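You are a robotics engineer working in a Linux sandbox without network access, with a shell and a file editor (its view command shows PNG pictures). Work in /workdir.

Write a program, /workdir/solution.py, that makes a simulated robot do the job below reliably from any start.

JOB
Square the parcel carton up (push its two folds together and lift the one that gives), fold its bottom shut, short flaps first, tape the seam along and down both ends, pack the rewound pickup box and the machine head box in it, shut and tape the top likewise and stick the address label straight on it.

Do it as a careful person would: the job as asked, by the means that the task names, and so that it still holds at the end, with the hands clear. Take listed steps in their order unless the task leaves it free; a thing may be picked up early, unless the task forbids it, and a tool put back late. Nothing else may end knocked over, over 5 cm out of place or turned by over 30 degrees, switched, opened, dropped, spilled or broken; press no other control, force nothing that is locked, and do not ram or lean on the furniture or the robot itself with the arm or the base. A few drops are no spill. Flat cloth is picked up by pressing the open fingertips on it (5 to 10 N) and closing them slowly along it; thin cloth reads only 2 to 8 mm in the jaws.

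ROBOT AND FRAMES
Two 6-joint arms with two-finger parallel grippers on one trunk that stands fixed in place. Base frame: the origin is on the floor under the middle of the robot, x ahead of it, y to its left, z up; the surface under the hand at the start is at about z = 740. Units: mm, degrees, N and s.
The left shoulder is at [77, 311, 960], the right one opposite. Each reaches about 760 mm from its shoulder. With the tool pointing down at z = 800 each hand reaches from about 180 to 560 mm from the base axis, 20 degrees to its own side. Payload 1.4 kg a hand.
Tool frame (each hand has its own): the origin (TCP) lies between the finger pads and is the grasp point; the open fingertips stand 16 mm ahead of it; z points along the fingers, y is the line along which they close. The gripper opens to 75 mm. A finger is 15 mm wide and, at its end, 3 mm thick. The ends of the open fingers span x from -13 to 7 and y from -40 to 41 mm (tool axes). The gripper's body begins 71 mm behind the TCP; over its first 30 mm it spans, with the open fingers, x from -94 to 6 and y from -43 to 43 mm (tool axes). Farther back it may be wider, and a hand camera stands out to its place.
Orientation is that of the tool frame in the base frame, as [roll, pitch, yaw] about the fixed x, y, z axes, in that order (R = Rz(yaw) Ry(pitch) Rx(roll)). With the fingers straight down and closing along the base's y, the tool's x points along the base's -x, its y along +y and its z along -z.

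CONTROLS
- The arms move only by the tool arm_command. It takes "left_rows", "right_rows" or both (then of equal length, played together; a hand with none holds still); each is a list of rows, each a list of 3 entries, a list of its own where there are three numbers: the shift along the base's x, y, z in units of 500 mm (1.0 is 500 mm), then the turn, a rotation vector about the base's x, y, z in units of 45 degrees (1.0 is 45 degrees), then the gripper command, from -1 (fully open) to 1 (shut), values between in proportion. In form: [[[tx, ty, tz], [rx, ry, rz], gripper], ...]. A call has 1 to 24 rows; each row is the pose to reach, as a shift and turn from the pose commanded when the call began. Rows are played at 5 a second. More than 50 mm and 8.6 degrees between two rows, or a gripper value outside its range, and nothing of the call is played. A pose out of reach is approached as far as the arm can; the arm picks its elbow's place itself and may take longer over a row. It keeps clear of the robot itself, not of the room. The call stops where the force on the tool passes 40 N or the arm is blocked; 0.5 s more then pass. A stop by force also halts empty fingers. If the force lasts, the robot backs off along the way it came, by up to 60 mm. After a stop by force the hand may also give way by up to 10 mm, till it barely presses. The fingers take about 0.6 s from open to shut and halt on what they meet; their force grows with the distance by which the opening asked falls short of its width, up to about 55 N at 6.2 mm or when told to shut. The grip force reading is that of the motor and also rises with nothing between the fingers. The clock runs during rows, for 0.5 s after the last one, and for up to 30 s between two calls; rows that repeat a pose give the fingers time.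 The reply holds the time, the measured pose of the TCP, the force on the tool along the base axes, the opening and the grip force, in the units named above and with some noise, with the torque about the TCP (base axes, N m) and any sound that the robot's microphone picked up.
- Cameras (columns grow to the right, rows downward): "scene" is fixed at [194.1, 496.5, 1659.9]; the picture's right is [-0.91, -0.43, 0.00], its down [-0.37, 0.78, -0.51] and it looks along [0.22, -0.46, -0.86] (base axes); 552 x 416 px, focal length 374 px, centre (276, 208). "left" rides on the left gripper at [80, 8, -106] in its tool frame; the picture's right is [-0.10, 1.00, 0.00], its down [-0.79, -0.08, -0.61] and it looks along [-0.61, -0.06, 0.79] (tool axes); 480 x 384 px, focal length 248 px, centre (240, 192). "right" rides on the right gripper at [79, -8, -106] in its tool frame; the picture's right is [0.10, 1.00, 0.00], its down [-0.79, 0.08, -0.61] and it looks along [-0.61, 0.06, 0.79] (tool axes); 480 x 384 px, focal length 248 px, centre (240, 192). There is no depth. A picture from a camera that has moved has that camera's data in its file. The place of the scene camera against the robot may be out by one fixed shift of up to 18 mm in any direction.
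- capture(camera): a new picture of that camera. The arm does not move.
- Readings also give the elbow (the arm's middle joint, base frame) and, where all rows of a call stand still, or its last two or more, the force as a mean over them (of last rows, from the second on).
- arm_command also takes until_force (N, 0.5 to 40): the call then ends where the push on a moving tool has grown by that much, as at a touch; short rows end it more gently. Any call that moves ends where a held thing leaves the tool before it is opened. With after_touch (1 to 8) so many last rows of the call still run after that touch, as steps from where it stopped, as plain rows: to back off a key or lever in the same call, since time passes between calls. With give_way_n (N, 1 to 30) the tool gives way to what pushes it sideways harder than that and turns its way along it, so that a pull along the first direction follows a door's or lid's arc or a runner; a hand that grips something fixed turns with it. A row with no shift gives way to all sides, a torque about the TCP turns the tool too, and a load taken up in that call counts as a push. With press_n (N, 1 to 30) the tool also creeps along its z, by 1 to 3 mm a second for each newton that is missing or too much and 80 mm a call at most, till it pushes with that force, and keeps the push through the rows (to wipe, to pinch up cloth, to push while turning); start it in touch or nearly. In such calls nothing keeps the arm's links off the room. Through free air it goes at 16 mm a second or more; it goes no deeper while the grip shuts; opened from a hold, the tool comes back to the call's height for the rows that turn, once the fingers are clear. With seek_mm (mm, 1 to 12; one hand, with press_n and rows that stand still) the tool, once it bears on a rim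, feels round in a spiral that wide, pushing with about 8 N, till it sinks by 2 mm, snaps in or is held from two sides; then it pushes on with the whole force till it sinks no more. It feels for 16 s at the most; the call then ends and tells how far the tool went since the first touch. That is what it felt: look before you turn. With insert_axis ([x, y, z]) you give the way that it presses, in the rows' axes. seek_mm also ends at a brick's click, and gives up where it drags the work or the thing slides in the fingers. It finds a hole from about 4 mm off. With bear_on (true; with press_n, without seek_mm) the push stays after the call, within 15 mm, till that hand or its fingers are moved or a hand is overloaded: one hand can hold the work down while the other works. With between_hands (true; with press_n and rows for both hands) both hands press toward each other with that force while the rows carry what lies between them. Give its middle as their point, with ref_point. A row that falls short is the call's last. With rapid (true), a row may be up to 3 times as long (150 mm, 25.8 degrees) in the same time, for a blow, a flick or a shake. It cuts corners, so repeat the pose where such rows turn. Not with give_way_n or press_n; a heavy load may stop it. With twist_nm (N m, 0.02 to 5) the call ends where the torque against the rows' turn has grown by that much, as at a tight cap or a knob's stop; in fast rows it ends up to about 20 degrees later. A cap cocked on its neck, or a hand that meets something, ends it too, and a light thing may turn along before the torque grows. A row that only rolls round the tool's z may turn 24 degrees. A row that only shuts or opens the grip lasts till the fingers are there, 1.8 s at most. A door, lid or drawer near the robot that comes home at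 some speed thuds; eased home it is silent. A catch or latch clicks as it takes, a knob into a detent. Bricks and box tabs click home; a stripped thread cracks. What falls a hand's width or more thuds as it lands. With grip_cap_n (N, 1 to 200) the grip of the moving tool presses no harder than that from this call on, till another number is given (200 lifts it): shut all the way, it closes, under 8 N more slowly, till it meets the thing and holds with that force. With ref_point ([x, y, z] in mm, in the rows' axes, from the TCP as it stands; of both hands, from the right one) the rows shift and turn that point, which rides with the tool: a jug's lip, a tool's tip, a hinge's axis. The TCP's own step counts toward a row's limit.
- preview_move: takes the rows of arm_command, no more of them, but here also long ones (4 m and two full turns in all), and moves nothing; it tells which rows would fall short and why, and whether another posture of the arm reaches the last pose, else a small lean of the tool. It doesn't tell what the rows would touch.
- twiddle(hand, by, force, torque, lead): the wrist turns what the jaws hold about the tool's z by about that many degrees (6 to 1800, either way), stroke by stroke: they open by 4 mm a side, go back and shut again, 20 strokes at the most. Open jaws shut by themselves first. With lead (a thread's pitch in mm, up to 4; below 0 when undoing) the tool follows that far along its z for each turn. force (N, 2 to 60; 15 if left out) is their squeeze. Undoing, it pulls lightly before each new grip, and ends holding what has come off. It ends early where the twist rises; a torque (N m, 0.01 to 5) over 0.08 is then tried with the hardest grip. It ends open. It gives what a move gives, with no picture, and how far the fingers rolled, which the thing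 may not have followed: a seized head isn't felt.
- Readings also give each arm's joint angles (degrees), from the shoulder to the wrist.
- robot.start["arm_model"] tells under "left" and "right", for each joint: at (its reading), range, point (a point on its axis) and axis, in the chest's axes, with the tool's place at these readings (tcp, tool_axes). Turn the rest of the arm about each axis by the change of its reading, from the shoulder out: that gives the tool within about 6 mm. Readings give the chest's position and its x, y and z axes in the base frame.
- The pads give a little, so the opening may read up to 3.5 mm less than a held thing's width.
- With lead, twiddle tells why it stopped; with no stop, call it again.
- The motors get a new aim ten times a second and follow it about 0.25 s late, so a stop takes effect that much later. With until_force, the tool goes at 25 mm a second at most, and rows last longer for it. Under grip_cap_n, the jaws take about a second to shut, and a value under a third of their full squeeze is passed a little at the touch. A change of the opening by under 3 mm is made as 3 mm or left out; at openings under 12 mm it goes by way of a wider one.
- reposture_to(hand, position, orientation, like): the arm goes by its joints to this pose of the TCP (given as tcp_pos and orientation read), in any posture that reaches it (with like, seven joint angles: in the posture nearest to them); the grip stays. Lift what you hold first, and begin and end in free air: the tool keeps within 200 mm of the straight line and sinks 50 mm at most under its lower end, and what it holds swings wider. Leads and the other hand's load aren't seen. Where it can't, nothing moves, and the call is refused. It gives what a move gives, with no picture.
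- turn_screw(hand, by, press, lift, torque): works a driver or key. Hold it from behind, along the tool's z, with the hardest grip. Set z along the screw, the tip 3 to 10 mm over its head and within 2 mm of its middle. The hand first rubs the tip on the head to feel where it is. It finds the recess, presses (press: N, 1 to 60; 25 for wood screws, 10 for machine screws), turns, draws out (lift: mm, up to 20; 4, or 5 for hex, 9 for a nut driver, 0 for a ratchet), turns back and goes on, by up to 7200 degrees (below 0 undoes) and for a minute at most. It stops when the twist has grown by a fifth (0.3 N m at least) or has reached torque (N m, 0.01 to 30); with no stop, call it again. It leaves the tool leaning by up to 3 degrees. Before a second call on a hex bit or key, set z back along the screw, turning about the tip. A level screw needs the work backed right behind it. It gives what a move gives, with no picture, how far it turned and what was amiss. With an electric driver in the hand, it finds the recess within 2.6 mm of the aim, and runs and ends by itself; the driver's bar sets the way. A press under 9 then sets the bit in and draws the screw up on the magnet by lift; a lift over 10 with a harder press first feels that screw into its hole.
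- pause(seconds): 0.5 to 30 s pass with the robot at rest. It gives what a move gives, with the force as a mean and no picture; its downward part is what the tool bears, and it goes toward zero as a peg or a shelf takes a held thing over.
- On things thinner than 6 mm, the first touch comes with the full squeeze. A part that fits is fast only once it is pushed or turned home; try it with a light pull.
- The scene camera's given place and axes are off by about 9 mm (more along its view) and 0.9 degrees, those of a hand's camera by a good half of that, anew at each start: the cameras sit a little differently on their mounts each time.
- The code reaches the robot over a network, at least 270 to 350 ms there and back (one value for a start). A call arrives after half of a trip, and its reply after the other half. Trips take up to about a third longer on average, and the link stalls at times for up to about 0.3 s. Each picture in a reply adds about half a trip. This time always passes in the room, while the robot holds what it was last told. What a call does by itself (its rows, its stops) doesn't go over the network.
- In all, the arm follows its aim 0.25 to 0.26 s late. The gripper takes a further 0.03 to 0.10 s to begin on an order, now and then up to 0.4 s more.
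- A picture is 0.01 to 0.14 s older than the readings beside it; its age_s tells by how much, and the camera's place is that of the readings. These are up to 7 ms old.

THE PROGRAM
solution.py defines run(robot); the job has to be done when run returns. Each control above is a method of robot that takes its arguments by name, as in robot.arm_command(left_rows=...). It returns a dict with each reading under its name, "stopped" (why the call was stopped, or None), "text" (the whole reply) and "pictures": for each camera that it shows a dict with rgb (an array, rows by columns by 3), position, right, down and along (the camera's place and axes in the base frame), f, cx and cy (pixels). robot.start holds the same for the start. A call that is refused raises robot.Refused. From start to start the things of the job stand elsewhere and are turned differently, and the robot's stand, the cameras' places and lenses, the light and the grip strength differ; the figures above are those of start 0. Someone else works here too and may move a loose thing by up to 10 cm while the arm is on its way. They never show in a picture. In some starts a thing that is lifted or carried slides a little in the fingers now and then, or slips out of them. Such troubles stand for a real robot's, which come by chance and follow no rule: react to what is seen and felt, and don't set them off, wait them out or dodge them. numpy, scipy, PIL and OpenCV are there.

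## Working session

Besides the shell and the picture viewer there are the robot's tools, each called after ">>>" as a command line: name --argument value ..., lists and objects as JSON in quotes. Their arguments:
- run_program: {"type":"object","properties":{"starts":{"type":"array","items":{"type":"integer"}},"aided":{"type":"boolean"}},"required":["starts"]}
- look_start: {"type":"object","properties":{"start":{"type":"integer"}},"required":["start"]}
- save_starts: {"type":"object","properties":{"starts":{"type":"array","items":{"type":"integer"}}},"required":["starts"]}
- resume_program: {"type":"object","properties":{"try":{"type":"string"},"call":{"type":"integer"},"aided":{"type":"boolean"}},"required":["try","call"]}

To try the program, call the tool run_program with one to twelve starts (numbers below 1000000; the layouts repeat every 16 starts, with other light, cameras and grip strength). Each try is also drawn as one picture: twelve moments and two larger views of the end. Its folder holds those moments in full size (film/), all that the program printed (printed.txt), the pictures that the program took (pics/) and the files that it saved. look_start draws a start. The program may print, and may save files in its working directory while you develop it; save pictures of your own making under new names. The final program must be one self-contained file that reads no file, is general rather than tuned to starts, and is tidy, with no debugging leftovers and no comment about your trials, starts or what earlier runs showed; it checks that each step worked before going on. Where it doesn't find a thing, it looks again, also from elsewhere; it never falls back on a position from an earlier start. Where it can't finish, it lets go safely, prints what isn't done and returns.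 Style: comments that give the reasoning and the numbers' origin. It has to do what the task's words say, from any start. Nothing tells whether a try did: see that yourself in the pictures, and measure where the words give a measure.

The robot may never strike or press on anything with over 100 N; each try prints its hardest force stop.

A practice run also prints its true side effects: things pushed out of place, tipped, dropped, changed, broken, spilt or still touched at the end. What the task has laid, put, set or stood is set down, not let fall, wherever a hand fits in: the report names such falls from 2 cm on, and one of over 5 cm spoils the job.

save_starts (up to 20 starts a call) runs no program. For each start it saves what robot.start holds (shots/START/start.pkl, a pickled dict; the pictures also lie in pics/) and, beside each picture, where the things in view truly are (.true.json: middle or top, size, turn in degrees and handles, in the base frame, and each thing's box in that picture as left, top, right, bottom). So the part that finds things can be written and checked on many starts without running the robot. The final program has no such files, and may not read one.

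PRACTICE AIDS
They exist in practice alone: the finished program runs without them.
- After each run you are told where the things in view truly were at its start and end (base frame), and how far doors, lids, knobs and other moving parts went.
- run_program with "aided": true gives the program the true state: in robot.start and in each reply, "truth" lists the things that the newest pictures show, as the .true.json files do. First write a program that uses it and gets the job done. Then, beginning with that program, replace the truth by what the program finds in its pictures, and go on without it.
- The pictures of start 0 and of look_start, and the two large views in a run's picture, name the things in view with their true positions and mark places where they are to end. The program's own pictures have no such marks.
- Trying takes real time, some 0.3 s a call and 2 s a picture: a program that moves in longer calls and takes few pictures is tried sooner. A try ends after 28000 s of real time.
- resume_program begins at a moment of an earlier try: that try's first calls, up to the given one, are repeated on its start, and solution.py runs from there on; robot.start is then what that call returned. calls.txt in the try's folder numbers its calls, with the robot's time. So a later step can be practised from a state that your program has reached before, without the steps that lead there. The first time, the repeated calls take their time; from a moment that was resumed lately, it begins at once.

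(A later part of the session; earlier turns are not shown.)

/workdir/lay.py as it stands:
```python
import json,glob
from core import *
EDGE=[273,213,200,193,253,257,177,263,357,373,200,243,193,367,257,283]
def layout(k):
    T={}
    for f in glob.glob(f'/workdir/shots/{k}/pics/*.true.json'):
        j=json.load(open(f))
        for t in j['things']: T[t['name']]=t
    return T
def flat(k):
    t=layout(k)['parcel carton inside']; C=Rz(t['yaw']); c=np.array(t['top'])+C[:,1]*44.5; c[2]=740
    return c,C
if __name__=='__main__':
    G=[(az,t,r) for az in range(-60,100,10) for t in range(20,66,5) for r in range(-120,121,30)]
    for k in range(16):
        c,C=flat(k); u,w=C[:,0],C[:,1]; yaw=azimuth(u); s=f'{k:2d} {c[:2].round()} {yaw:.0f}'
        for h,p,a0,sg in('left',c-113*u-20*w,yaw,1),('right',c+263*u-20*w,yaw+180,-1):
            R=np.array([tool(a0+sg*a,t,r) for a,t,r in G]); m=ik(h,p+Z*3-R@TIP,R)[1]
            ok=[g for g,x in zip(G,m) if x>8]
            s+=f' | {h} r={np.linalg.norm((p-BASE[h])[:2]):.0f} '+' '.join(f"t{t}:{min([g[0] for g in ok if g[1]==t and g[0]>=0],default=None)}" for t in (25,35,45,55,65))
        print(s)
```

View /workdir/v/a.png

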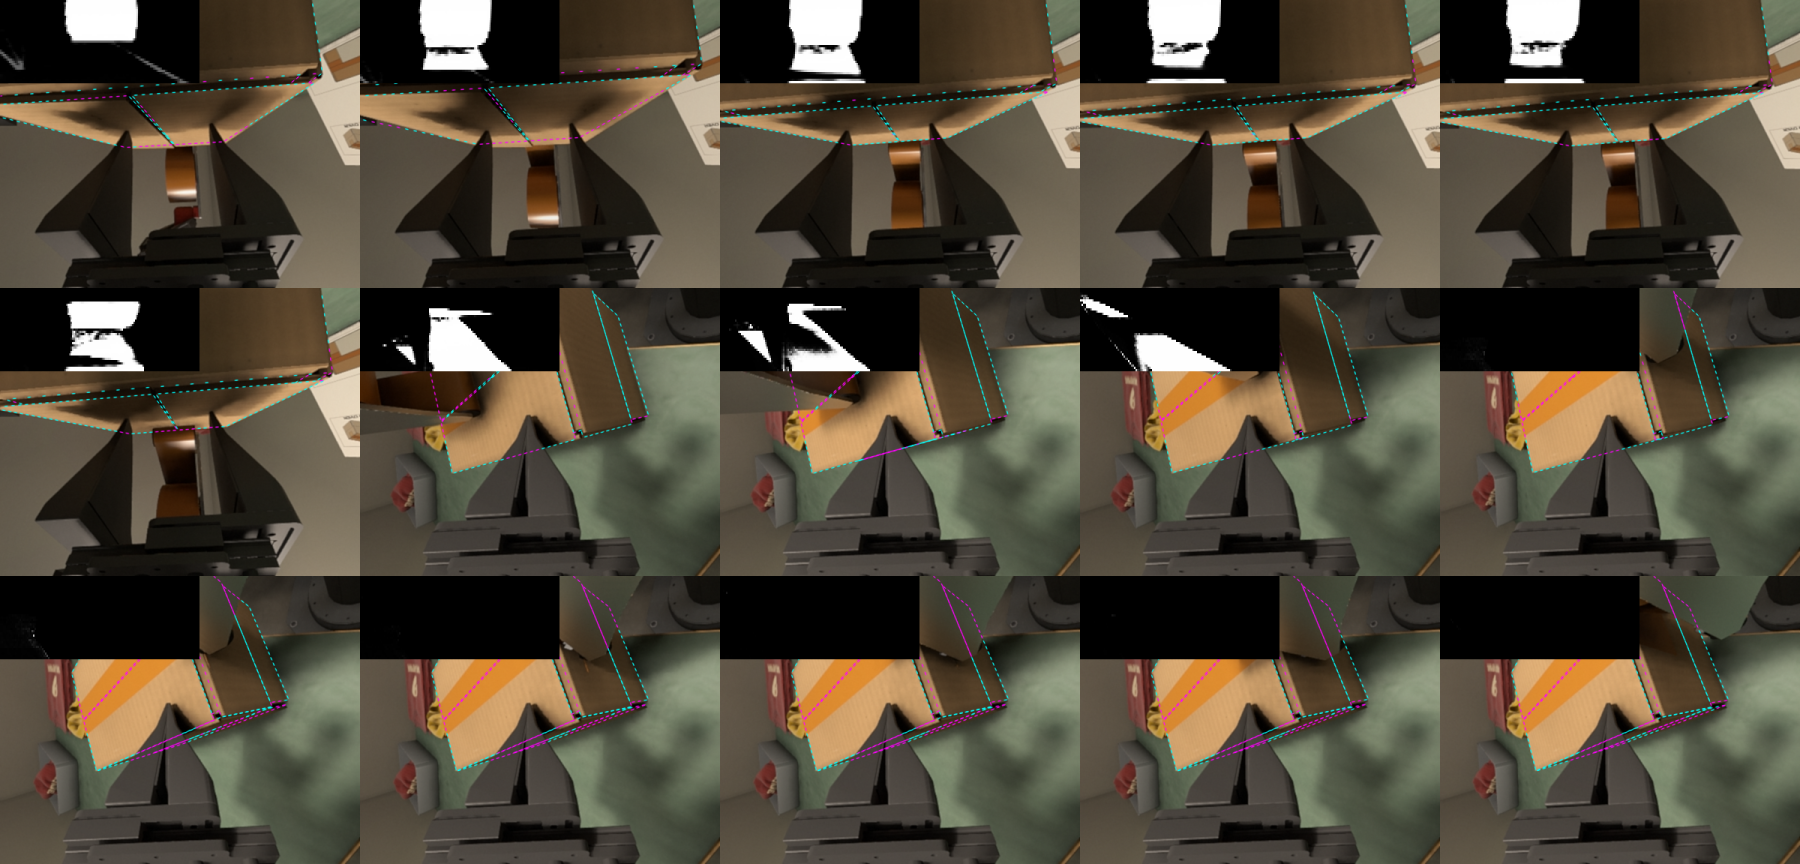

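```bash
cd /workdir && ls -la *.py *.sh && wc -l core.py things.py eyes.py plan.py watch.py job.py aided.py && cat watch.py
```

```text
-rw-r--r-- 1 agent agent 11233 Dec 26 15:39 aided.py
-rw-r--r-- 1 agent agent 18507 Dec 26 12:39 core.py
-rw-r--r-- 1 agent agent  4750 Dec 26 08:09 dev.py
-rw-r--r-- 1 agent agent  3182 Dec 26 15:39 dry.py
-rwxr-xr-x 1 agent agent   387 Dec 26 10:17 dry.sh
-rw-r--r-- 1 agent agent 10338 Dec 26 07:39 ex.py
-rw-r--r-- 1 agent agent 22135 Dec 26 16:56 eyes.py
-rw-r--r-- 1 agent agent  3206 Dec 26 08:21 gun.py
-rw-r--r-- 1 agent agent 58632 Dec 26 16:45 job.py
-rw-r--r-- 1 agent agent  3403 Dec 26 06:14 kin.py
-rw-r--r-- 1 agent agent  1057 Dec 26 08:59 lay.py
-rw-r--r-- 1 agent agent  8759 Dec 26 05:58 lib.py
-rw-r--r-- 1 agent agent  5448 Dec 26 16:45 plan.py
-rw-r--r-- 1 agent agent  1052 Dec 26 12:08 recs.py
-rw-r--r-- 1 agent agent  1695 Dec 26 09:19 scan.py
-rwxr-xr-x 1 agent agent   273 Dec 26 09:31 show.sh
-rw-r--r-- 1 agent agent   104 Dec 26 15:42 solution.py
-rw-r--r-- 1 agent agent  3149 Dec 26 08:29 sq.py
-rwxr-xr-x 1 agent agent   307 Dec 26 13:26 st.sh
-rw-r--r-- 1 agent agent   892 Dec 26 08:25 sv.py
-rw-r--r-- 1 agent agent   871 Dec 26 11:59 t.py
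-rw-r--r-- 1 agent agent  1398 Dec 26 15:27 t10.py
-rw-r--r-- 1 agent agent  1526 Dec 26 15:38 t11.py
-rw-r--r-- 1 agent agent   860 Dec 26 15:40 t12.py
-rw-r--r-- 1 agent agent   886 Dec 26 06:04 t2.py
-rw-r--r-- 1 agent agent  1701 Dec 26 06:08 t3.py
-rw-r--r-- 1 agent agent   845 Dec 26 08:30 t4.py
-rw-r--r-- 1 agent agent   511 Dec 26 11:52 t5.py
-rw-r--r-- 1 agent agent   867 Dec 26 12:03 t6.py
-rw-r--r-- 1 agent agent   855 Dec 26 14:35 t7.py
-rw-r--r-- 1 agent agent   313 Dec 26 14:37 t8.py
-rw-r--r-- 1 agent agent  1261 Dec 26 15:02 t9.py
-rw-r--r-- 1 agent agent   768 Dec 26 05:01 tab.py
-rw-r--r-- 1 agent agent  3884 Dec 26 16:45 things.py
-rw-r--r-- 1 agent agent  2558 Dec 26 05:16 tools.py
-rw-r--r-- 1 agent agent   699 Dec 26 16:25 v1.py
-rw-r--r-- 1 agent agent  1086 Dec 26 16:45 v10.py
-rw-r--r-- 1 agent agent  1560 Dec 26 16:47 v11.py
-rw-r--r-- 1 agent agent   833 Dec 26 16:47 v12.py
-rw-r--r-- 1 agent agent  1220 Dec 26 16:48 v13.py
-rw-r--r-- 1 agent agent  1553 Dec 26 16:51 v14.py
-rw-r--r-- 1 agent agent  1097 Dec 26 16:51 v15.py
-rw-r--r-- 1 agent agent  1033 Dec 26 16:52 v16.py
-rw-r--r-- 1 agent agent  1194 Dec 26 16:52 v17.py
-rw-r--r-- 1 agent agent  1736 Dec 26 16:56 v18.py
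-rw-r--r-- 1 agent agent  1365 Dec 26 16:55 v19.py
-rw-r--r-- 1 agent agent  1526 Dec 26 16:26 v2.py
-rw-r--r-- 1 agent agent   727 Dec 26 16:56 v20.py
-rw-r--r-- 1 agent agent  2411 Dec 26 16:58 v21.py
-rw-r--r-- 1 agent agent  1935 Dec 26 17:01 v22.py
-rw-r--r-- 1 agent agent   897 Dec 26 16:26 v3.py
-rw-r--r-- 1 agent agent  1844 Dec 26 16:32 v4.py
-rw-r--r-- 1 agent agent  1972 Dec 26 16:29 v5.py
-rw-r--r-- 1 agent agent   385 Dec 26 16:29 v6.py
-rw-r--r-- 1 agent agent  1507 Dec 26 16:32 v7.py
-rw-r--r-- 1 agent agent   230 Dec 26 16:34 v8.py
-rw-r--r-- 1 agent agent  1419 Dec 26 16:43 v9.py
-rw-r--r-- 1 agent agent  5781 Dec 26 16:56 vs.py
-rw-r--r-- 1 agent agent 13381 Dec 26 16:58 watch.py
   431 core.py
    95 things.py
   383 eyes.py
   107 plan.py
   245 watch.py
  1080 job.py
   144 aided.py
  2485 total
from plan import *


# ---------------------------------------------------------------- finding the things

# How a thing is looked for: its model, the turns that are tried, and the height of its plainest outline.
Looks = namedtuple('Looks', 'model turns z')
ON_BOARD = TABLE + 12
LOOKS = {'carton': Looks(flat_faces, range(-150, -29, 6), TABLE + 7),
         'leaflet': Looks(leaflet_faces, range(-16, 17, 4), TABLE + 130),
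         'feeder': Looks(feeder_faces, range(0, 360, 10), TABLE + 87),
         **{name: Looks(functools.partial(box_faces, name, ON_BOARD + size[2]), range(0, 180, 10), ON_BOARD + size[2])
            for name, size in GOODS.items()},
         'board': Looks(board_faces, (), ON_BOARD),
         'gun': Looks(gun_faces, range(0, 360, 10), TABLE + 50)}
LOOSE = 40, 40, 15


def sure(found, mm=12):
    return found.inside > .5 and found.outline > .4 and found.inside + found.outline > 1.15 and found.seen > .3 and found.error[:2].max() < mm


def table_edge(views):
    """Where the green begins, going out from the robot."""
    xs, steps = np.arange(120., 500, 2), 0
    for view in views:
        pixels = view.project(np.dstack([*np.meshgrid(xs, np.arange(-600., 300, 8)), np.full((113, len(xs)), TABLE)]))
        green, seen = (view.read(image, pixels) for image in (view.like('table'), view.open))
        steps += ((green[:, 8:] - green[:, :-8]) * seen[:, 8:] * seen[:, :-8]).sum(0)
    return xs[np.argmax(np.convolve(steps, np.ones(5), 'same'))] + 6


def clutter(views, known, edge, around):
    """Boxes round whatever else lies on the table near a point: what no view shows as green."""
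    xs, ys = np.arange(edge + 20, 760, 5), np.arange(around[1] - 420, around[1] + 60, 5)
    points = np.dstack([*np.meshgrid(xs, ys), np.full((len(ys), len(xs)), TABLE + 10)])
    green = other = 0
    for view in views:
        for box in grown(known, 12):
            view.hide(corners_of(box))
        seen, like = (view.read(image, view.project(points)) for image in (view.open, view.like('table')))
        green, other = green + seen * like, other + seen * (1 - like)
    odd = cv2.morphologyEx(np.uint8((other > .5) & (green < .3)), cv2.MORPH_OPEN, np.ones((5, 5)))
    tiles = [points[i:i + 24, j:j + 24][odd[i:i + 24, j:j + 24] > 0] for i in range(0, len(ys), 24) for j in range(0, len(xs), 24)]
    return [Box((tile.min(0) + tile.max(0)) / 2, np.eye(3), np.ptp(tile, axis=0) + (10, 10, 60)) for tile in tiles if len(tile) > 8]


class Watcher(Planner):
    def __init__(self, robot):
        super().__init__(robot)
        self.green, self.fix = {}, None  # each camera's shade of the table; the scene camera's error
        self.landmarks = {}  # name: faces, of the things that haven't been touched since they were seen
        self.goods, self.carton, self.flaps = {}, None, dict.fromkeys(SIDES, 0)

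    def view(self, camera):
        picture = self.call('capture', camera=camera)['pictures'][camera]
        if camera == 'scene':
            view = View(picture, (10, .6)) if self.fix is None else View(picture, (.3, .02), self.green[camera], self.fix)
            for box in BODY:
                view.hide(corners_of(box))
        else:
            view = View(picture, (6, 2.2), self.green.get(camera))
        self.green[camera] = view.green
        for hand in HANDS:
            p, R = self.pose(hand)
            hide_arm(view, hand, p, R, self.opening(hand), hand == camera)
            if self.carries[hand]:
                view.hide(p + self.carries[hand][0] @ R.T, 20)
        return view

    def glance(self, hand, target, distance=350, bearing=0):
        """A picture from above, with the target over the shut fingers."""
        side = 1 if hand == 'left' else -1
        place, axes = V(80, 8 * side, -106), frame(V(-.61, -.06 * side, .79), V(-.1 * side, 1, 0)) @ exp(X * 16)
        az = azimuth(target - BASE[hand]) + bearing

        def viewing(dip, far, roll):
            along = heading(az) * cos(dip) - Z * sin(dip)
            R = frame(along, heading(az - 90)) @ Rz(roll) @ axes.T
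            return [Way(target - along * far - R @ place, R, 0)]

        option = self.plan(hand, viewing, grid(range(80, 29, -10), (distance, distance - 40), range(0, 360, 15)),
                           self.room() + self.arm(OTHER[hand]), cost=lambda dip, far, roll: (80 - dip) / 5 + (distance - far) / 20)
        self.go(hand, viewing(*option)[0])
        self.grip(hand, 0)  # the picture is older than the readings, so the arm must have come to rest
        return self.view(hand)

    def scenery(self, *skip):
        return [face for name, faces in self.landmarks.items() if name not in skip for face in faces]

    def survey(self):
        """Finds the things in the scene camera's picture, and then from close by. The hands' cameras
        are where they are read to within 5 mm, so all pictures together also set the scene camera right."""
        for hand in HANDS:
            self.park(hand, *[V(x, y, TABLE + 20) for x in (300, 450, 600) for y in range(-550, 400, 100)])
        views, places = [self.view('scene')], {}
        self.search(views, places)
        wanted = [('left', 'carton'), ('left', 'feeder'), ('right', 'carton'), ('right', 'gun')]
        for turn in range(11):
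            missing = [('right' if name in ('carton', 'gun', 'leaflet') else 'left', name) for name in LOOKS if name not in places]
            if turn >= len(wanted) and not missing:
                break
            hand, name = wanted[turn] if turn < len(wanted) else missing[turn % len(missing)]
            target = self.expected(name, places)[0]
            if name == 'feeder':
                target = np.mean([self.expected(other, places)[0] for other in ('feeder', 'feeder', *GOODS)], 0)
            self.make_room(hand, target)
            views.append(self.glance(hand, target + Z * 20, 380, (0, 35, -35)[turn // 4 % 3]))
            self.search(views, places)
        else:
            raise Trouble('not found: ' + ', '.join(name for name in LOOKS if name not in places))
        self.fix = views[0].fix
        known = [box for name, boxes in self.things.items() for box in boxes]
        self.things['clutter'] = clutter(views, known, self.edge, self.gun.p)
        del self.landmarks['carton']

    def make_room(self, hand, point):
        """Parks the other hand if it is near."""
        if np.linalg.norm((self.want[OTHER[hand]].p - point)[:2]) < 380:
            self.park(OTHER[hand], point)

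    def expected(self, name, places):
        """Where a thing is or is likely to be, and how far from there to look. The carton lies
        before the robot with the leaflet behind it, the gun to its right and the board to its left."""
        if name in places:
            return V(*places[name][:2], TABLE) - heading(places[name][2]) * 130 * (name == 'gun'), 40
        if name == 'carton' or 'carton' not in places:
            return V(470, -150, TABLE), 330
        flat = V(*places['carton'][:2], TABLE)
        if name in ('leaflet', 'gun'):
            return flat + (X * 270 if name == 'leaflet' else -Y * 310), 300
        if name == 'feeder' or 'feeder' not in places:
            return flat + V(40, 400, 0), 300
        return V(*places['feeder'][:2], TABLE) - heading(places['feeder'][2]) * (67 if name == 'board' else 150), 120

    def search(self, views, places):
        """Looks in the newest view for what is still missing, and fits everything to all views."""
        view = views[-1]
        if len(views) > 1 and places:
            view.align(self.scenery())
            fit([view], lambda _: [], [0], [1], scenery=self.scenery())
        for name, (model, turns, z) in LOOKS.items():
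            if name == 'board':
                if name not in places and 'feeder' in places:
                    places[name] = V(*self.expected(name, places)[0][:2], places['feeder'][2])
            elif name not in places or name in (*GOODS, 'gun'):
                middle, reach = self.expected(name, {other: place for other, place in places.items() if other != name})
                found = seek([view], model, grid(turns), z, middle, reach, LOOSE, self.scenery(name))
                self.sighted(name, found)
                if sure(found, 20):
                    places[name], self.landmarks[name] = found.values, model(*found.values)
        if not places:
            return

        def everything(edge, *values):
            return table_faces(edge) + [face for k, name in enumerate(places) for face in LOOKS[name].model(*values[3 * k:3 * k + 3])]

        start = [table_edge(views), *np.concatenate(list(places.values()))]
        self.edge, *values = fit(views, everything, start, [40, *LOOSE * len(places)], reaches=(6, 4, 3, 2, 2), trust=2).values
        self.landmarks['table'] = table_faces(self.edge)
        for name, place in zip(places, np.reshape(values, (-1, 3))):
            places[name] = place
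            self.put(name, *place)

    def sighted(self, name, found):
        pass

    def put(self, name, x, y, yaw, z=None):
        """Takes note of where a thing has been seen."""
        model, _, top = LOOKS[name]
        if name in GOODS:
            model, self.goods[name] = functools.partial(box_faces, name, z or top), placed(x, y, z or top, yaw)
            self.things[name] = [box_of(name, self.goods[name])]
        elif name == 'carton':
            self.lay_flat(x, y, yaw, 2)
        elif name == 'gun':
            self.gun = placed(x, y, TABLE + 29, yaw)
            self.things[name] = gun_boxes(self.gun)
        elif name == 'feeder':
            self.label = placed(x, y, top, yaw)
            self.things[name] = [Box(self.label.p + self.label.R @ V(26, 0, -38), self.label.R, (118, 120, 75))]
        elif name == 'board':
            self.things[name] = [Box(V(x, y, TABLE + 6), Rz(yaw), (320, 200, 12))]
        else:
            self.things[name] = [Box(V(x, y, top), frame(Rz(yaw) @ V(152, 0, 262), heading(yaw - 90)), (422, 40, 305))]
        self.landmarks[name] = model(x, y, yaw)

    def lay_flat(self, x, y, yaw, angle):
        self.flat, self.angle = Pose(V(x, y, TABLE) - heading(yaw) * HALF[1] * cos(angle), Rz(yaw)), angle
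        self.things['carton'] = tube(self.flat, angle)

    # ------------------------------------------------------------ following the carton

    def carton_model(self):
        """The carton as it is thought to be: a function of its place, its turn, the angle between its
        walls and those of its flaps; the values of these; and the height of its middle."""
        if self.carton is None:
            middle = self.flat.p + self.flat.R[:, 0] * HALF[1] * cos(self.angle)
            carton = lying(*middle[:2], azimuth(-self.flat.R[:, 0]), self.angle, ON_FLAPS)
        else:
            carton = self.carton

        def model(x, y, az, angle, *flaps):
            if carton.R[2, 2] < .5:
                return lying(x, y, az, np.clip(angle, 2.2, 140), carton.foot), flaps
            return Carton(V(x, y, TABLE + carton.foot), Rz(az), carton.foot, cos(angle)), flaps

        flaps = [self.flaps[side] * (carton.R[2, 2] > .5) for side in SIDES]
        return model, V(*carton.c[:2], azimuth(carton.R[:, 0]), np.degrees(np.arccos(carton.skew)), *flaps), carton.c[2]

    def fit_carton(self, views, reach):
        shape, (x, y, az, angle, *flaps), z = self.carton_model()

        def model(*values):
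            return carton_faces(*shape(*values))

        angles = (angle, 2.2, 20, 40, 60, 75, 87, 105) if self.carton is None and reach > 50 else (angle,)
        guesses = grid(az + np.arange(-reach // 18, reach // 18 + 1) * 6, angles, *zip(flaps))
        open_ = self.carton is not None and self.carton.R[2, 2] > .5 and self.flaps['far'] < 80
        spread = *LOOSE, 12 if self.carton is None else 3, *[7 if open_ else 1] * 4
        scenery = self.scenery('carton')
        found = seek(views, model, guesses, z, V(x, y, 0), reach, spread, scenery)
        if not open_ or reach < 50:
            return found

        # A flap may stand far from where it was bent to.
        values = found.values
        for k, side in enumerate(SIDES, 4):
            tried = [values] + [np.where(np.arange(8) == k, angle, values) for angle in range(-72, 93, 4)]
            values = max(tried, key=lambda other: sum(view.evidence(model(*other), side) for view in views)
                         - min(abs(other[k] - flaps[k - 4]) / 25, 1))
        return fit(views, model, values, spread, None, scenery, (4, 3, 2, 2))

    def fit_thing(self, name, views, reach):
        """Looks for a thing round where it is thought to be. Returns the fit and how far off that is."""
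        if name == 'carton':
            found, before = self.fit_carton(views, reach), self.carton_model()[1]
        else:
            pose = self.gun if name == 'gun' else self.label if name == 'feeder' else self.goods[name]
            (model, turns, z), before = LOOKS[name], V(*pose.p[:2], azimuth(pose.R[:, 0]))
            if name in GOODS:
                model, z = functools.partial(box_faces, name, pose.p[2]), pose.p[2]
            turns = before[2] + (V(-8, 0, 8) if reach < 50 else np.arange(-1, 1, 2 / len(turns)) * len(turns) * 5)
            found = seek(views, model, grid(turns), z, before, reach, LOOSE, self.scenery(name))
        return found, np.linalg.norm((found.values - before)[:3] * (1, 1, 2))
```

```bash
cd /workdir && cat plan.py && cat aided.py
```

```text
from eyes import *


# ---------------------------------------------------------------- planning

class Trouble(Exception):
    """A step didn't work."""


class Moved(Trouble):
    """A thing isn't where it was."""


class Planner(Arms):
    """Chooses among ways of doing a thing by the room that they leave, and travels round what is known."""

    def __init__(self, robot):
        super().__init__(robot)
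        self.things = {}  # name: the boxes that it takes up
        self.carries = {h: None for h in HANDS}  # balls round what a hand holds, in its axes
        self.eye = np.array(robot.start['pictures']['scene']['position']) if 'scene' in robot.start['pictures'] else None

    def room(self, *skip):
        return BODY + [box for name, boxes in self.things.items() if name not in skip for box in boxes]

    def arm(self, hand, *ways):
        """The arm at these ways, or where it is; the robot's own guard wants 40 mm between the hands."""
        return [box for way in ways or [self.want[hand]] for box in grown(arm_boxes(hand, *way[:3]), 12)]

    def rate(self, hand, paths, boxes, touched=(), held=None):
        """The least of joint margin and clearance along each path. Only the fingertips may come
        near the touched boxes, which are given for all ways of a path at once or for each one."""
        p, R = (np.array([[way[i] for way in path] for path in paths]) for i in (0, 1))
        score = 1.5 * ik(hand, p, R)[1].min(1)
        able = score > 0
        for k, way in enumerate(paths[0]):
            P, radii, _ = arm_balls(hand, p[able, k], R[able, k], way.opening)
            palm = np.r_[hand_points(hand, 0)[0][:, 2] < -30, [True] * 6]
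            near = touched[k] if touched and isinstance(touched[0], list) else touched
            gap = np.minimum(clearance(P, radii, boxes, -1e3), clearance(P[:, palm], radii[palm], near) + 4)
            if held is not None:
                load = p[able, k, None] + held[0] @ np.swapaxes(R[able, k], 1, 2)
                gap = np.minimum(gap, clearance(load, held[1], boxes, -1e3))
            score[able] = np.minimum(score[able], gap)
        return score

    def plan(self, hand, path, options, boxes, touched=(), cost=None, held=None, then=()):
        """The option whose path has the most room; beyond 22 mm (15 degrees) only its cost counts."""
        score = self.rate(hand, [path(*option) for option in options], boxes, touched, held)
        merit = (np.minimum(score, 22) + .02 * np.minimum(score, 50) + 3 * np.minimum(score - 4, 0)
                 - [cost(*option) if cost else 0 for option in options])
        ranked = np.argsort(-merit)[:8]
        best = next((i for i in ranked if self.reaches(hand, path(*options[i]), then)), ranked[0])
        self.planned(hand, path, options[best], score[best])
        return options[best]

    def planned(self, hand, path, option, score):
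        if score < -6:
            raise Trouble(f'the {hand} hand finds no room for {path.__name__}')

    def go(self, hand, way, *skip):
        """Through free air, round everything that is known."""
        way = fill(self.want[hand], way)
        for _ in range(3):
            last = self.want[hand]
            ends = [ik(hand, w.p, w.R)[0] for w in (last, way)]
            route = find_route(hand, *ends, max(last.opening, way.opening),
                               self.room(*skip) + self.arm(OTHER[hand]), self.carries[hand])
            if route is None:
                break
            route = np.vstack([route[1:-1:2], route[-1:]])
            if not self.play({hand: [Way(p, R, way.opening, FREE) for p, R in zip(*fk(hand, route))]}):
                return
        raise Trouble(f'the {hand} hand finds no free way')

    def play(self, paths, **options):
        stopped = super().play(paths, **options)
        if stopped and stopped != 'out of reach':
            raise Trouble(stopped)
        return stopped

    def against(self, hand, ways, step=8):
        """Plays ways while the other hand, which holds the carton, takes up their level force."""
        rows, hold = self.line(hand, ways, step, 5), self.want[OTHER[hand]]
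        holds = [hold._replace(push=hold.push + wrench(-w.push[:3] * V(1, 1, 0), (w.p - hold.p) * V(1, 1, 0)))
                 for w in rows]
        stopped = self.play({hand: rows, OTHER[hand]: holds})
        self.want[OTHER[hand]] = hold
        return stopped

    def park(self, hand, *points, ways=()):
        """Takes a hand out of the scene camera's sight of these points, and off these ways of the other one."""
        side, now = 1 if hand == 'left' else -1, ik(hand, *self.want[hand][:2])[0]
        rays = np.array([unit(point - self.eye) for point in points])

        def parking(az, out, up, tilt):
            return [Way(BASE[hand] + heading(side * az) * out + Z * up, tool(side * az, tilt), 75)]

        def cost(*option):
            way = parking(*option)[0]
            P, radii, _ = arm_balls(hand, way.p, way.R, 75)
            gap = np.linalg.norm(np.cross(P[:, None] - self.eye, rays), axis=-1).min(1) - radii
            return np.maximum(40 - gap, 0).sum() / 10 + np.abs(ik(hand, way.p, way.R)[0] - now).max() / 15

        options = [(az, *rest) for az in range(-10, 81, 10) for rest in [(215, 10, 0), (260, 50, 10)]]
        boxes = self.room() + grown(self.arm(OTHER[hand], *ways), 25)
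        self.go(hand, parking(*self.plan(hand, parking, options, boxes, cost=cost))[0])
"""dev: the job with the truth in place of the eyes; logs, checkpoints, recorded pictures"""
import os, pickle, glob, time, json, traceback, re
from job import *
import lay
np.set_printoptions(precision=0, suppress=True, linewidth=220)
def I(v): return '['+' '.join(f'{x:.0f}' for x in v)+']'
KNOWN='/workdir/known'
class Log:
    quick=False; said={}; n=0; clock=0; quiet=(); cams=('scene',); step=''
    def call(s,name,**k):
        s.n+=1; r=super().call(name,**k); s.clock=r.get('time',s.clock)
        for t in r.get('truth') or []: s.truth[t['name']]=t; s.seen[t['name']]=s.n
        if name=='arm_command':
            x=[l for l in r['text'].split('\n') if not l.startswith(('left_','right_','chest','time','left joints','right joints'))]
            if len(x)==1 and set(re.findall(r'\w+',x[0]))=={'heard','rip'}: s.rip=True
            elif x or r['stopped']: s.say(f'  #{s.n} !',r['stopped'] or '',' '.join(x)[:200])
        return r
    def say(s,*a):
        with open('log.txt','a') as f: print(*a,file=f)
    def record(s,cam,tag):
        r=s.call('capture',camera=cam); pic=r['pictures'][cam]
        d=dict(pic=pic,cam=cam,tag=tag,step=s.step,n=s.n,pose={h:s.pose(h) for h in HANDS},opening={h:s.opening(h) for h in HANDS},truth=r.get('truth'),
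               state={k:v for k,v in s.__dict__.items() if k in('carton','flaps','shear','gun','hold','goods','label','flat','spot','carries','things','seam')})
        os.makedirs('rec',exist_ok=True); pickle.dump(d,open(f'rec/{s.n:04d}.pkl','wb')); return pic
    def brief(s):
        T=s.truth; t=T.get('parcel carton',{})
        a=' '.join(f"{n[14]}{n.split()[3][0].upper()}={x['now']:.0f}" for n,x in sorted(T.items()) if n.startswith('parcel carton ') and 'now' in x and not n.endswith(('back wall','right wall')) and abs(x['now'])>2.5)
        i=T.get('parcel carton inside',{})
        a+=' RIP'*s.__dict__.pop('rip',False)
        return f"{a} in{I(i.get('top',[]))} y{i.get('yaw',0):.0f} t{t.get('tilt',0):.0f}"
    def note(s,tag,*more):
        for c in s.extra.get(tag.split()[0],s.cams): s.record(c,tag)
        s.say(f"#{s.n} t{s.reply['time']:.0f} {tag}",*[I(m) if isinstance(m,np.ndarray) else m for m in more],*[f"{h[0]}:e{I(s.error(h)[0])}F{I(s.exerted(h))}o{s.opening(h):.0f}" for h in HANDS if s.want[h] is not s.said.get(h) and tag!='roll'],'|',s.brief()); s.said=dict(s.want)
        end='bottom' if s.step[-1]=='1' else 'top'; F=[t['now'] for n,t in s.truth.items() if n.endswith(end+' flap') and s.seen.get(n,0)>s.n-3] if s.step[:4]=='shut' else []
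        if tag=='shut' and min(F+[90])<75 or tag=='flattened' and max(F+[0])<60: raise Trouble('flaps')
    def planned(s,hand,path,option,score):
        s.say('   plan',hand,path.__name__,tuple(x if isinstance(x,str) else int(x) for x in option),round(score)); super().planned(hand,path,option,score)
    extra={'closing':(),'landing':(),'roll':(),'over':('scene','left','right'),'peeled':('scene','left','right'),'laid':('scene','left','right'),'gun':('scene','right'),'shut':('scene','left')}
    def save(s):
        d=dict(s.__dict__); d.pop('robot'); d['reply']={k:v for k,v in s.reply.items() if k!='pictures'}
        pickle.dump(d,open(f"ck_{s.step.replace(' ','_')}_{s.n}_t{s.clock:.2f}.pkl",'wb'))
class Aided(Log,Job):
    def __init__(s,robot):
        s.truth={}; s.seen={}; s.k=int(os.getcwd().split('start')[-1])%16
        if os.path.exists(f'{KNOWN}/{s.k}.json'): s.truth.update(json.load(open(f'{KNOWN}/{s.k}.json')))
        for t in robot.start.get('truth') or []: s.truth[t['name']]=t
        super().__init__(robot)
    def glance(s,hand,target,tag,dist=340):
        o,K=V(80,8*(1 if hand=='left' else -1),-106),frame(V(-.61,-.06*(1 if hand=='left' else -1),.79),V(-.1*(1 if hand=='left' else -1),1,0))@exp(X*14)
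        az=azimuth(target-BASE[hand])
        def viewing(el,d,roll):
            v=heading(az)*cos(el)-Z*sin(el); R=frame(v,heading(az-90))@Rz(roll)@K.T
            return [Way(target-v*d-R@o,R,75)]
        op=s.plan(hand,viewing,grid((80,70,60,50,40),(dist,dist-40),range(0,360,15)),s.room()+s.arm(OTHER[hand]),cost=lambda el,d,roll:(80-el)/5+(dist-d)/20)
        s.go(hand,viewing(*op)[0]); s.record(hand,tag)
    def peek(s,hand,target,az,tag):
        o,K=V(80,8*(1 if hand=='left' else -1),-106),frame(V(-.61,-.06*(1 if hand=='left' else -1),.79),V(-.1*(1 if hand=='left' else -1),1,0))@exp(X*14)
        def viewing(el,d,roll,da):
            v=heading(az+da)*cos(el)-Z*sin(el); R=frame(v,heading(az+da-90))@Rz(roll)@K.T
            return [Way(target-v*d-R@o,R,75)]
        op=s.plan(hand,viewing,grid((10,20,30,40,50,60),(180,220,260),range(0,360,30),range(-60,61,20)),s.room()+s.arm(OTHER[hand]),cost=lambda el,d,roll,da:el/10+abs(da)/10)
        s.go(hand,viewing(*op)[0]); s.record(hand,tag)
    def ends(s):
        c=s.carton; az=azimuth(c.R[:,0]); s.peek('left',c.top(113,0,-25),az+180,'left end'); s.peek('right',c.top(-113,0,-25),az,'right end')
    def survey(s):
        pts=[V(x,y,760) for x in(300,450,600) for y in range(-550,400,100)]
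        for h in HANDS: s.park(h,*pts)
        s.record('scene','survey'); s.edge=lay.EDGE[s.k]; s.read('carton'); m=s.flat.p+s.flat.R[:,0]*75
        g=s.truth.get('red tape gun')
        if not s.quick or not g or 'address label' not in s.truth:
            s.glance('right',np.array(g['centre'],float) if g else V(m[0],m[1]-350,769),'gun'); s.glance('right',m,'flat',380)
            s.glance('left',(np.array(s.truth['rewound pickup box']['centre'])+s.truth['address label']['centre'])/2,'board')
        for n in('gun','label',*GOODS): s.read(n)
        T=s.truth; B=lambda t:[Box(np.array(t['centre'],float),Rz(t['yaw']),t['size'])]
        s.things['feeder']=[Box(s.label.p+s.label.R[:,0]*26-Z*38,s.label.R,(118,120,75))]
        s.things['board']=B(T['olive work board']) if 'olive work board' in T else [Box(V(*(s.things['feeder'][0].c*.42+sum(g.p for g in s.goods.values())*.29)[:2],746),s.label.R,(320,200,12))]
        t=T.get('carton leaflet',{'centre':[s.edge+525,s.flat.p[1]-90],'yaw':-90}); n=heading(t['yaw']+90)
        s.things['leaflet']=[Box(V(*t['centre'][:2],872)-n*28,frame(unit(n*96+Z*265),heading(t['yaw'])),(420,44,282))]
        s.things['cloth']=[Box(V(T['red tape gun']['centre'][0]+10,T['red tape gun']['centre'][1]-250,760),np.eye(3),(170,170,40))]
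        for h,P in (('right',[(470,-300,820),(340,-230,900),(450,-40,820)]),('left',[(370,-90,820),(520,40,900),(420,230,890)])):
            if s.quick: break
            for p in P: s.show_fingers(h,V(*p)); s.record('scene','fingers '+h); s.record(h,'fingers '+h)
            s.park(h,*pts)
        os.makedirs(KNOWN,exist_ok=True)
        if not os.path.exists(f'{KNOWN}/{s.k}.json'): json.dump(T,open(f'{KNOWN}/{s.k}.json','w'))
    def read(s,name):
        T=s.truth
        if name=='carton':
            t=T['parcel carton inside']; top=np.array(t['top'],float)
            if not hasattr(s,'carton'):
                R=Rz(t['yaw']); s.flat=Pose(V(*(top+R[:,1]*44.5)[:2],TABLE),R); s.angle=sorted((s.seen.get(n,0),T[n]['now'] if 'back' not in n else 180-T[n]['now']) for n in T if n.endswith('wall') and 'now' in T[n])[-1][1]
                s.things['carton']=tube(s.flat,s.angle); return s.flat.p
            c=s.carton; az=azimuth(c.R[:,0]); R=Rz(wrap(t['yaw']-az,180))@c.R
            m=top+R[:,2]*44.5*(-1 if c.foot==ON_FLAPS else 1); m[2]=c.c[2]
            W=sorted((s.seen.get(n,0),T[n]['now'] if 'back' not in n else 180-T[n]['now']) for n in T if n.endswith('wall') and 'now' in T[n]); s.shear=W[-1][1]
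            m=m-R[:,0]*76.75*cos(s.shear); s.carton=Carton(m,R,c.foot,cos(s.shear)*(1 if c.foot==ON_FLAPS else -1)); return m
        if name=='gun':
            g=T['red tape gun']; G=Rz(g['yaw']); s.gun=Pose(V(*(np.array(g['centre'])+G@V(142,-51.5,0))[:2],769),G); s.things['gun']=gun_boxes(s.gun); return s.gun.p
        if name=='label':
            t=T['address label']; s.label=Pose(np.array(t['centre'],float),Rz(t['yaw']+90)); return s.label.p
        t=T[name]; old=s.goods.get(name); yaw=t['yaw'] if old is None else azimuth(old.R[:,0])+wrap(t['yaw']-azimuth(old.R[:,0]),180)
        s.goods[name]=Pose(V(*t['centre'][:2],t['foot_top_z'][1]),Rz(yaw)); s.things[name]=[box_of(name,s.goods[name])]; return s.goods[name].p
    def confirm(s,name):
        was=(s.carton.c if hasattr(s,'carton') else s.flat.p) if name=='carton' else s.gun.p if name=='gun' else s.label.p if name=='label' else s.goods[name].p
        for c in 'scene','left','right': s.record(c,'confirm '+name)
        d=s.read(name)-was
        if np.linalg.norm(d)>4: s.say('   confirm',name,'moved',I(d))
        if np.linalg.norm(d)>25: raise Moved(name)
    def true_roller(s):
        g=s.truth['red tape gun']; c=np.array(g['centre'],float); d=np.array(g['handles'][0])-c; G=s.held_gun().R
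        a=unit(G@V(-89,-17,0)); G=exp(np.degrees(cross(a,unit(d))))@G
        return c+G@V(142,-51.5,0)
    def roller_offset(s,full=True):
        for c in ('left','scene','right') if full else ('scene',): s.record(c,'align' if full else 'rolling')
        s.read('carton'); return (s.true_roller()-s.carton.top(0,0))@s.carton.R
    def find_flat(s):
        for h in HANDS: s.park(h,*[s.flat.p+s.flat.R@V(x,y,0) for x in(-113,75,263) for y in(-126,126)])
        s.record('scene','flat'); was=s.flat
        if s.seen.get('parcel carton inside')!=s.n: s.glance('right',s.flat.p+Z*60,'find',380)
        s.read('carton'); s.say('   flat',I(s.flat.p),'off',I(s.flat.p-was.p),round(azimuth(s.flat.R[:,0])),'angle',round(s.angle))
    def find_carton(s,*hands):
        for h in hands or HANDS: s.park(h,s.carton.c,*[s.carton.at(x,y,50) for x in(-100,100) for y in(-70,70)])
        s.record('scene','find'); was=s.carton
        if s.seen.get('parcel carton inside')!=s.n: s.glance(hands[0] if hands else 'right',s.carton.c,'find',380)
        s.read('carton'); s.things['carton']=grown([s.carton.block(CARD if s.step in('find3','find3b','find7','tape1','tape2') else FLAP)],5)
        s.say('   found',I(s.carton.c),'az',round(azimuth(s.carton.R[:,0])),'off',I(s.carton.c-was.c),'shear',s.shear,s.brief())
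        if s.shear<40: raise Trouble('flat')
def main(robot,cls=Aided,until=None,**attrs):
    b=cls(robot) if robot.start.get('time',1)<.01 else cls.__new__(cls); first=None; t0=time.time()
    if robot.start.get('time',1)>=.01:
        k=os.getcwd().split('_')[-1]; T=robot.start['time']; f=min(sorted(glob.glob(f"/workdir/runs/*_{k}/ck_*.pkl"),key=os.path.getmtime)[::-1],key=lambda f:round(abs(float(f.split('_t')[-1][:-4])-T),2))
        Carton.__new__.__defaults__=(0.,); b.__dict__.update(pickle.load(open(f,'rb'))); b.robot=robot; b.__dict__.setdefault('sounds',[]); first=b.step; b.say('resumed',f)
    b.__dict__.update(attrs)
    try:
        for name,step in b.steps():
            if first and name!=first: continue
            first=None; b.step=name; b.save(); b.say(f"== {name} call {b.n} t{b.reply['time']:.0f} real {time.time()-t0:.0f}")
            if name==until: break
            for _ in range(3):
                try: step(); break
                except Moved as e: b.say('   MOVED',e)
    except Exception:
        b.say(traceback.format_exc()[-700:]); print('failed in',b.step)
    return b
```

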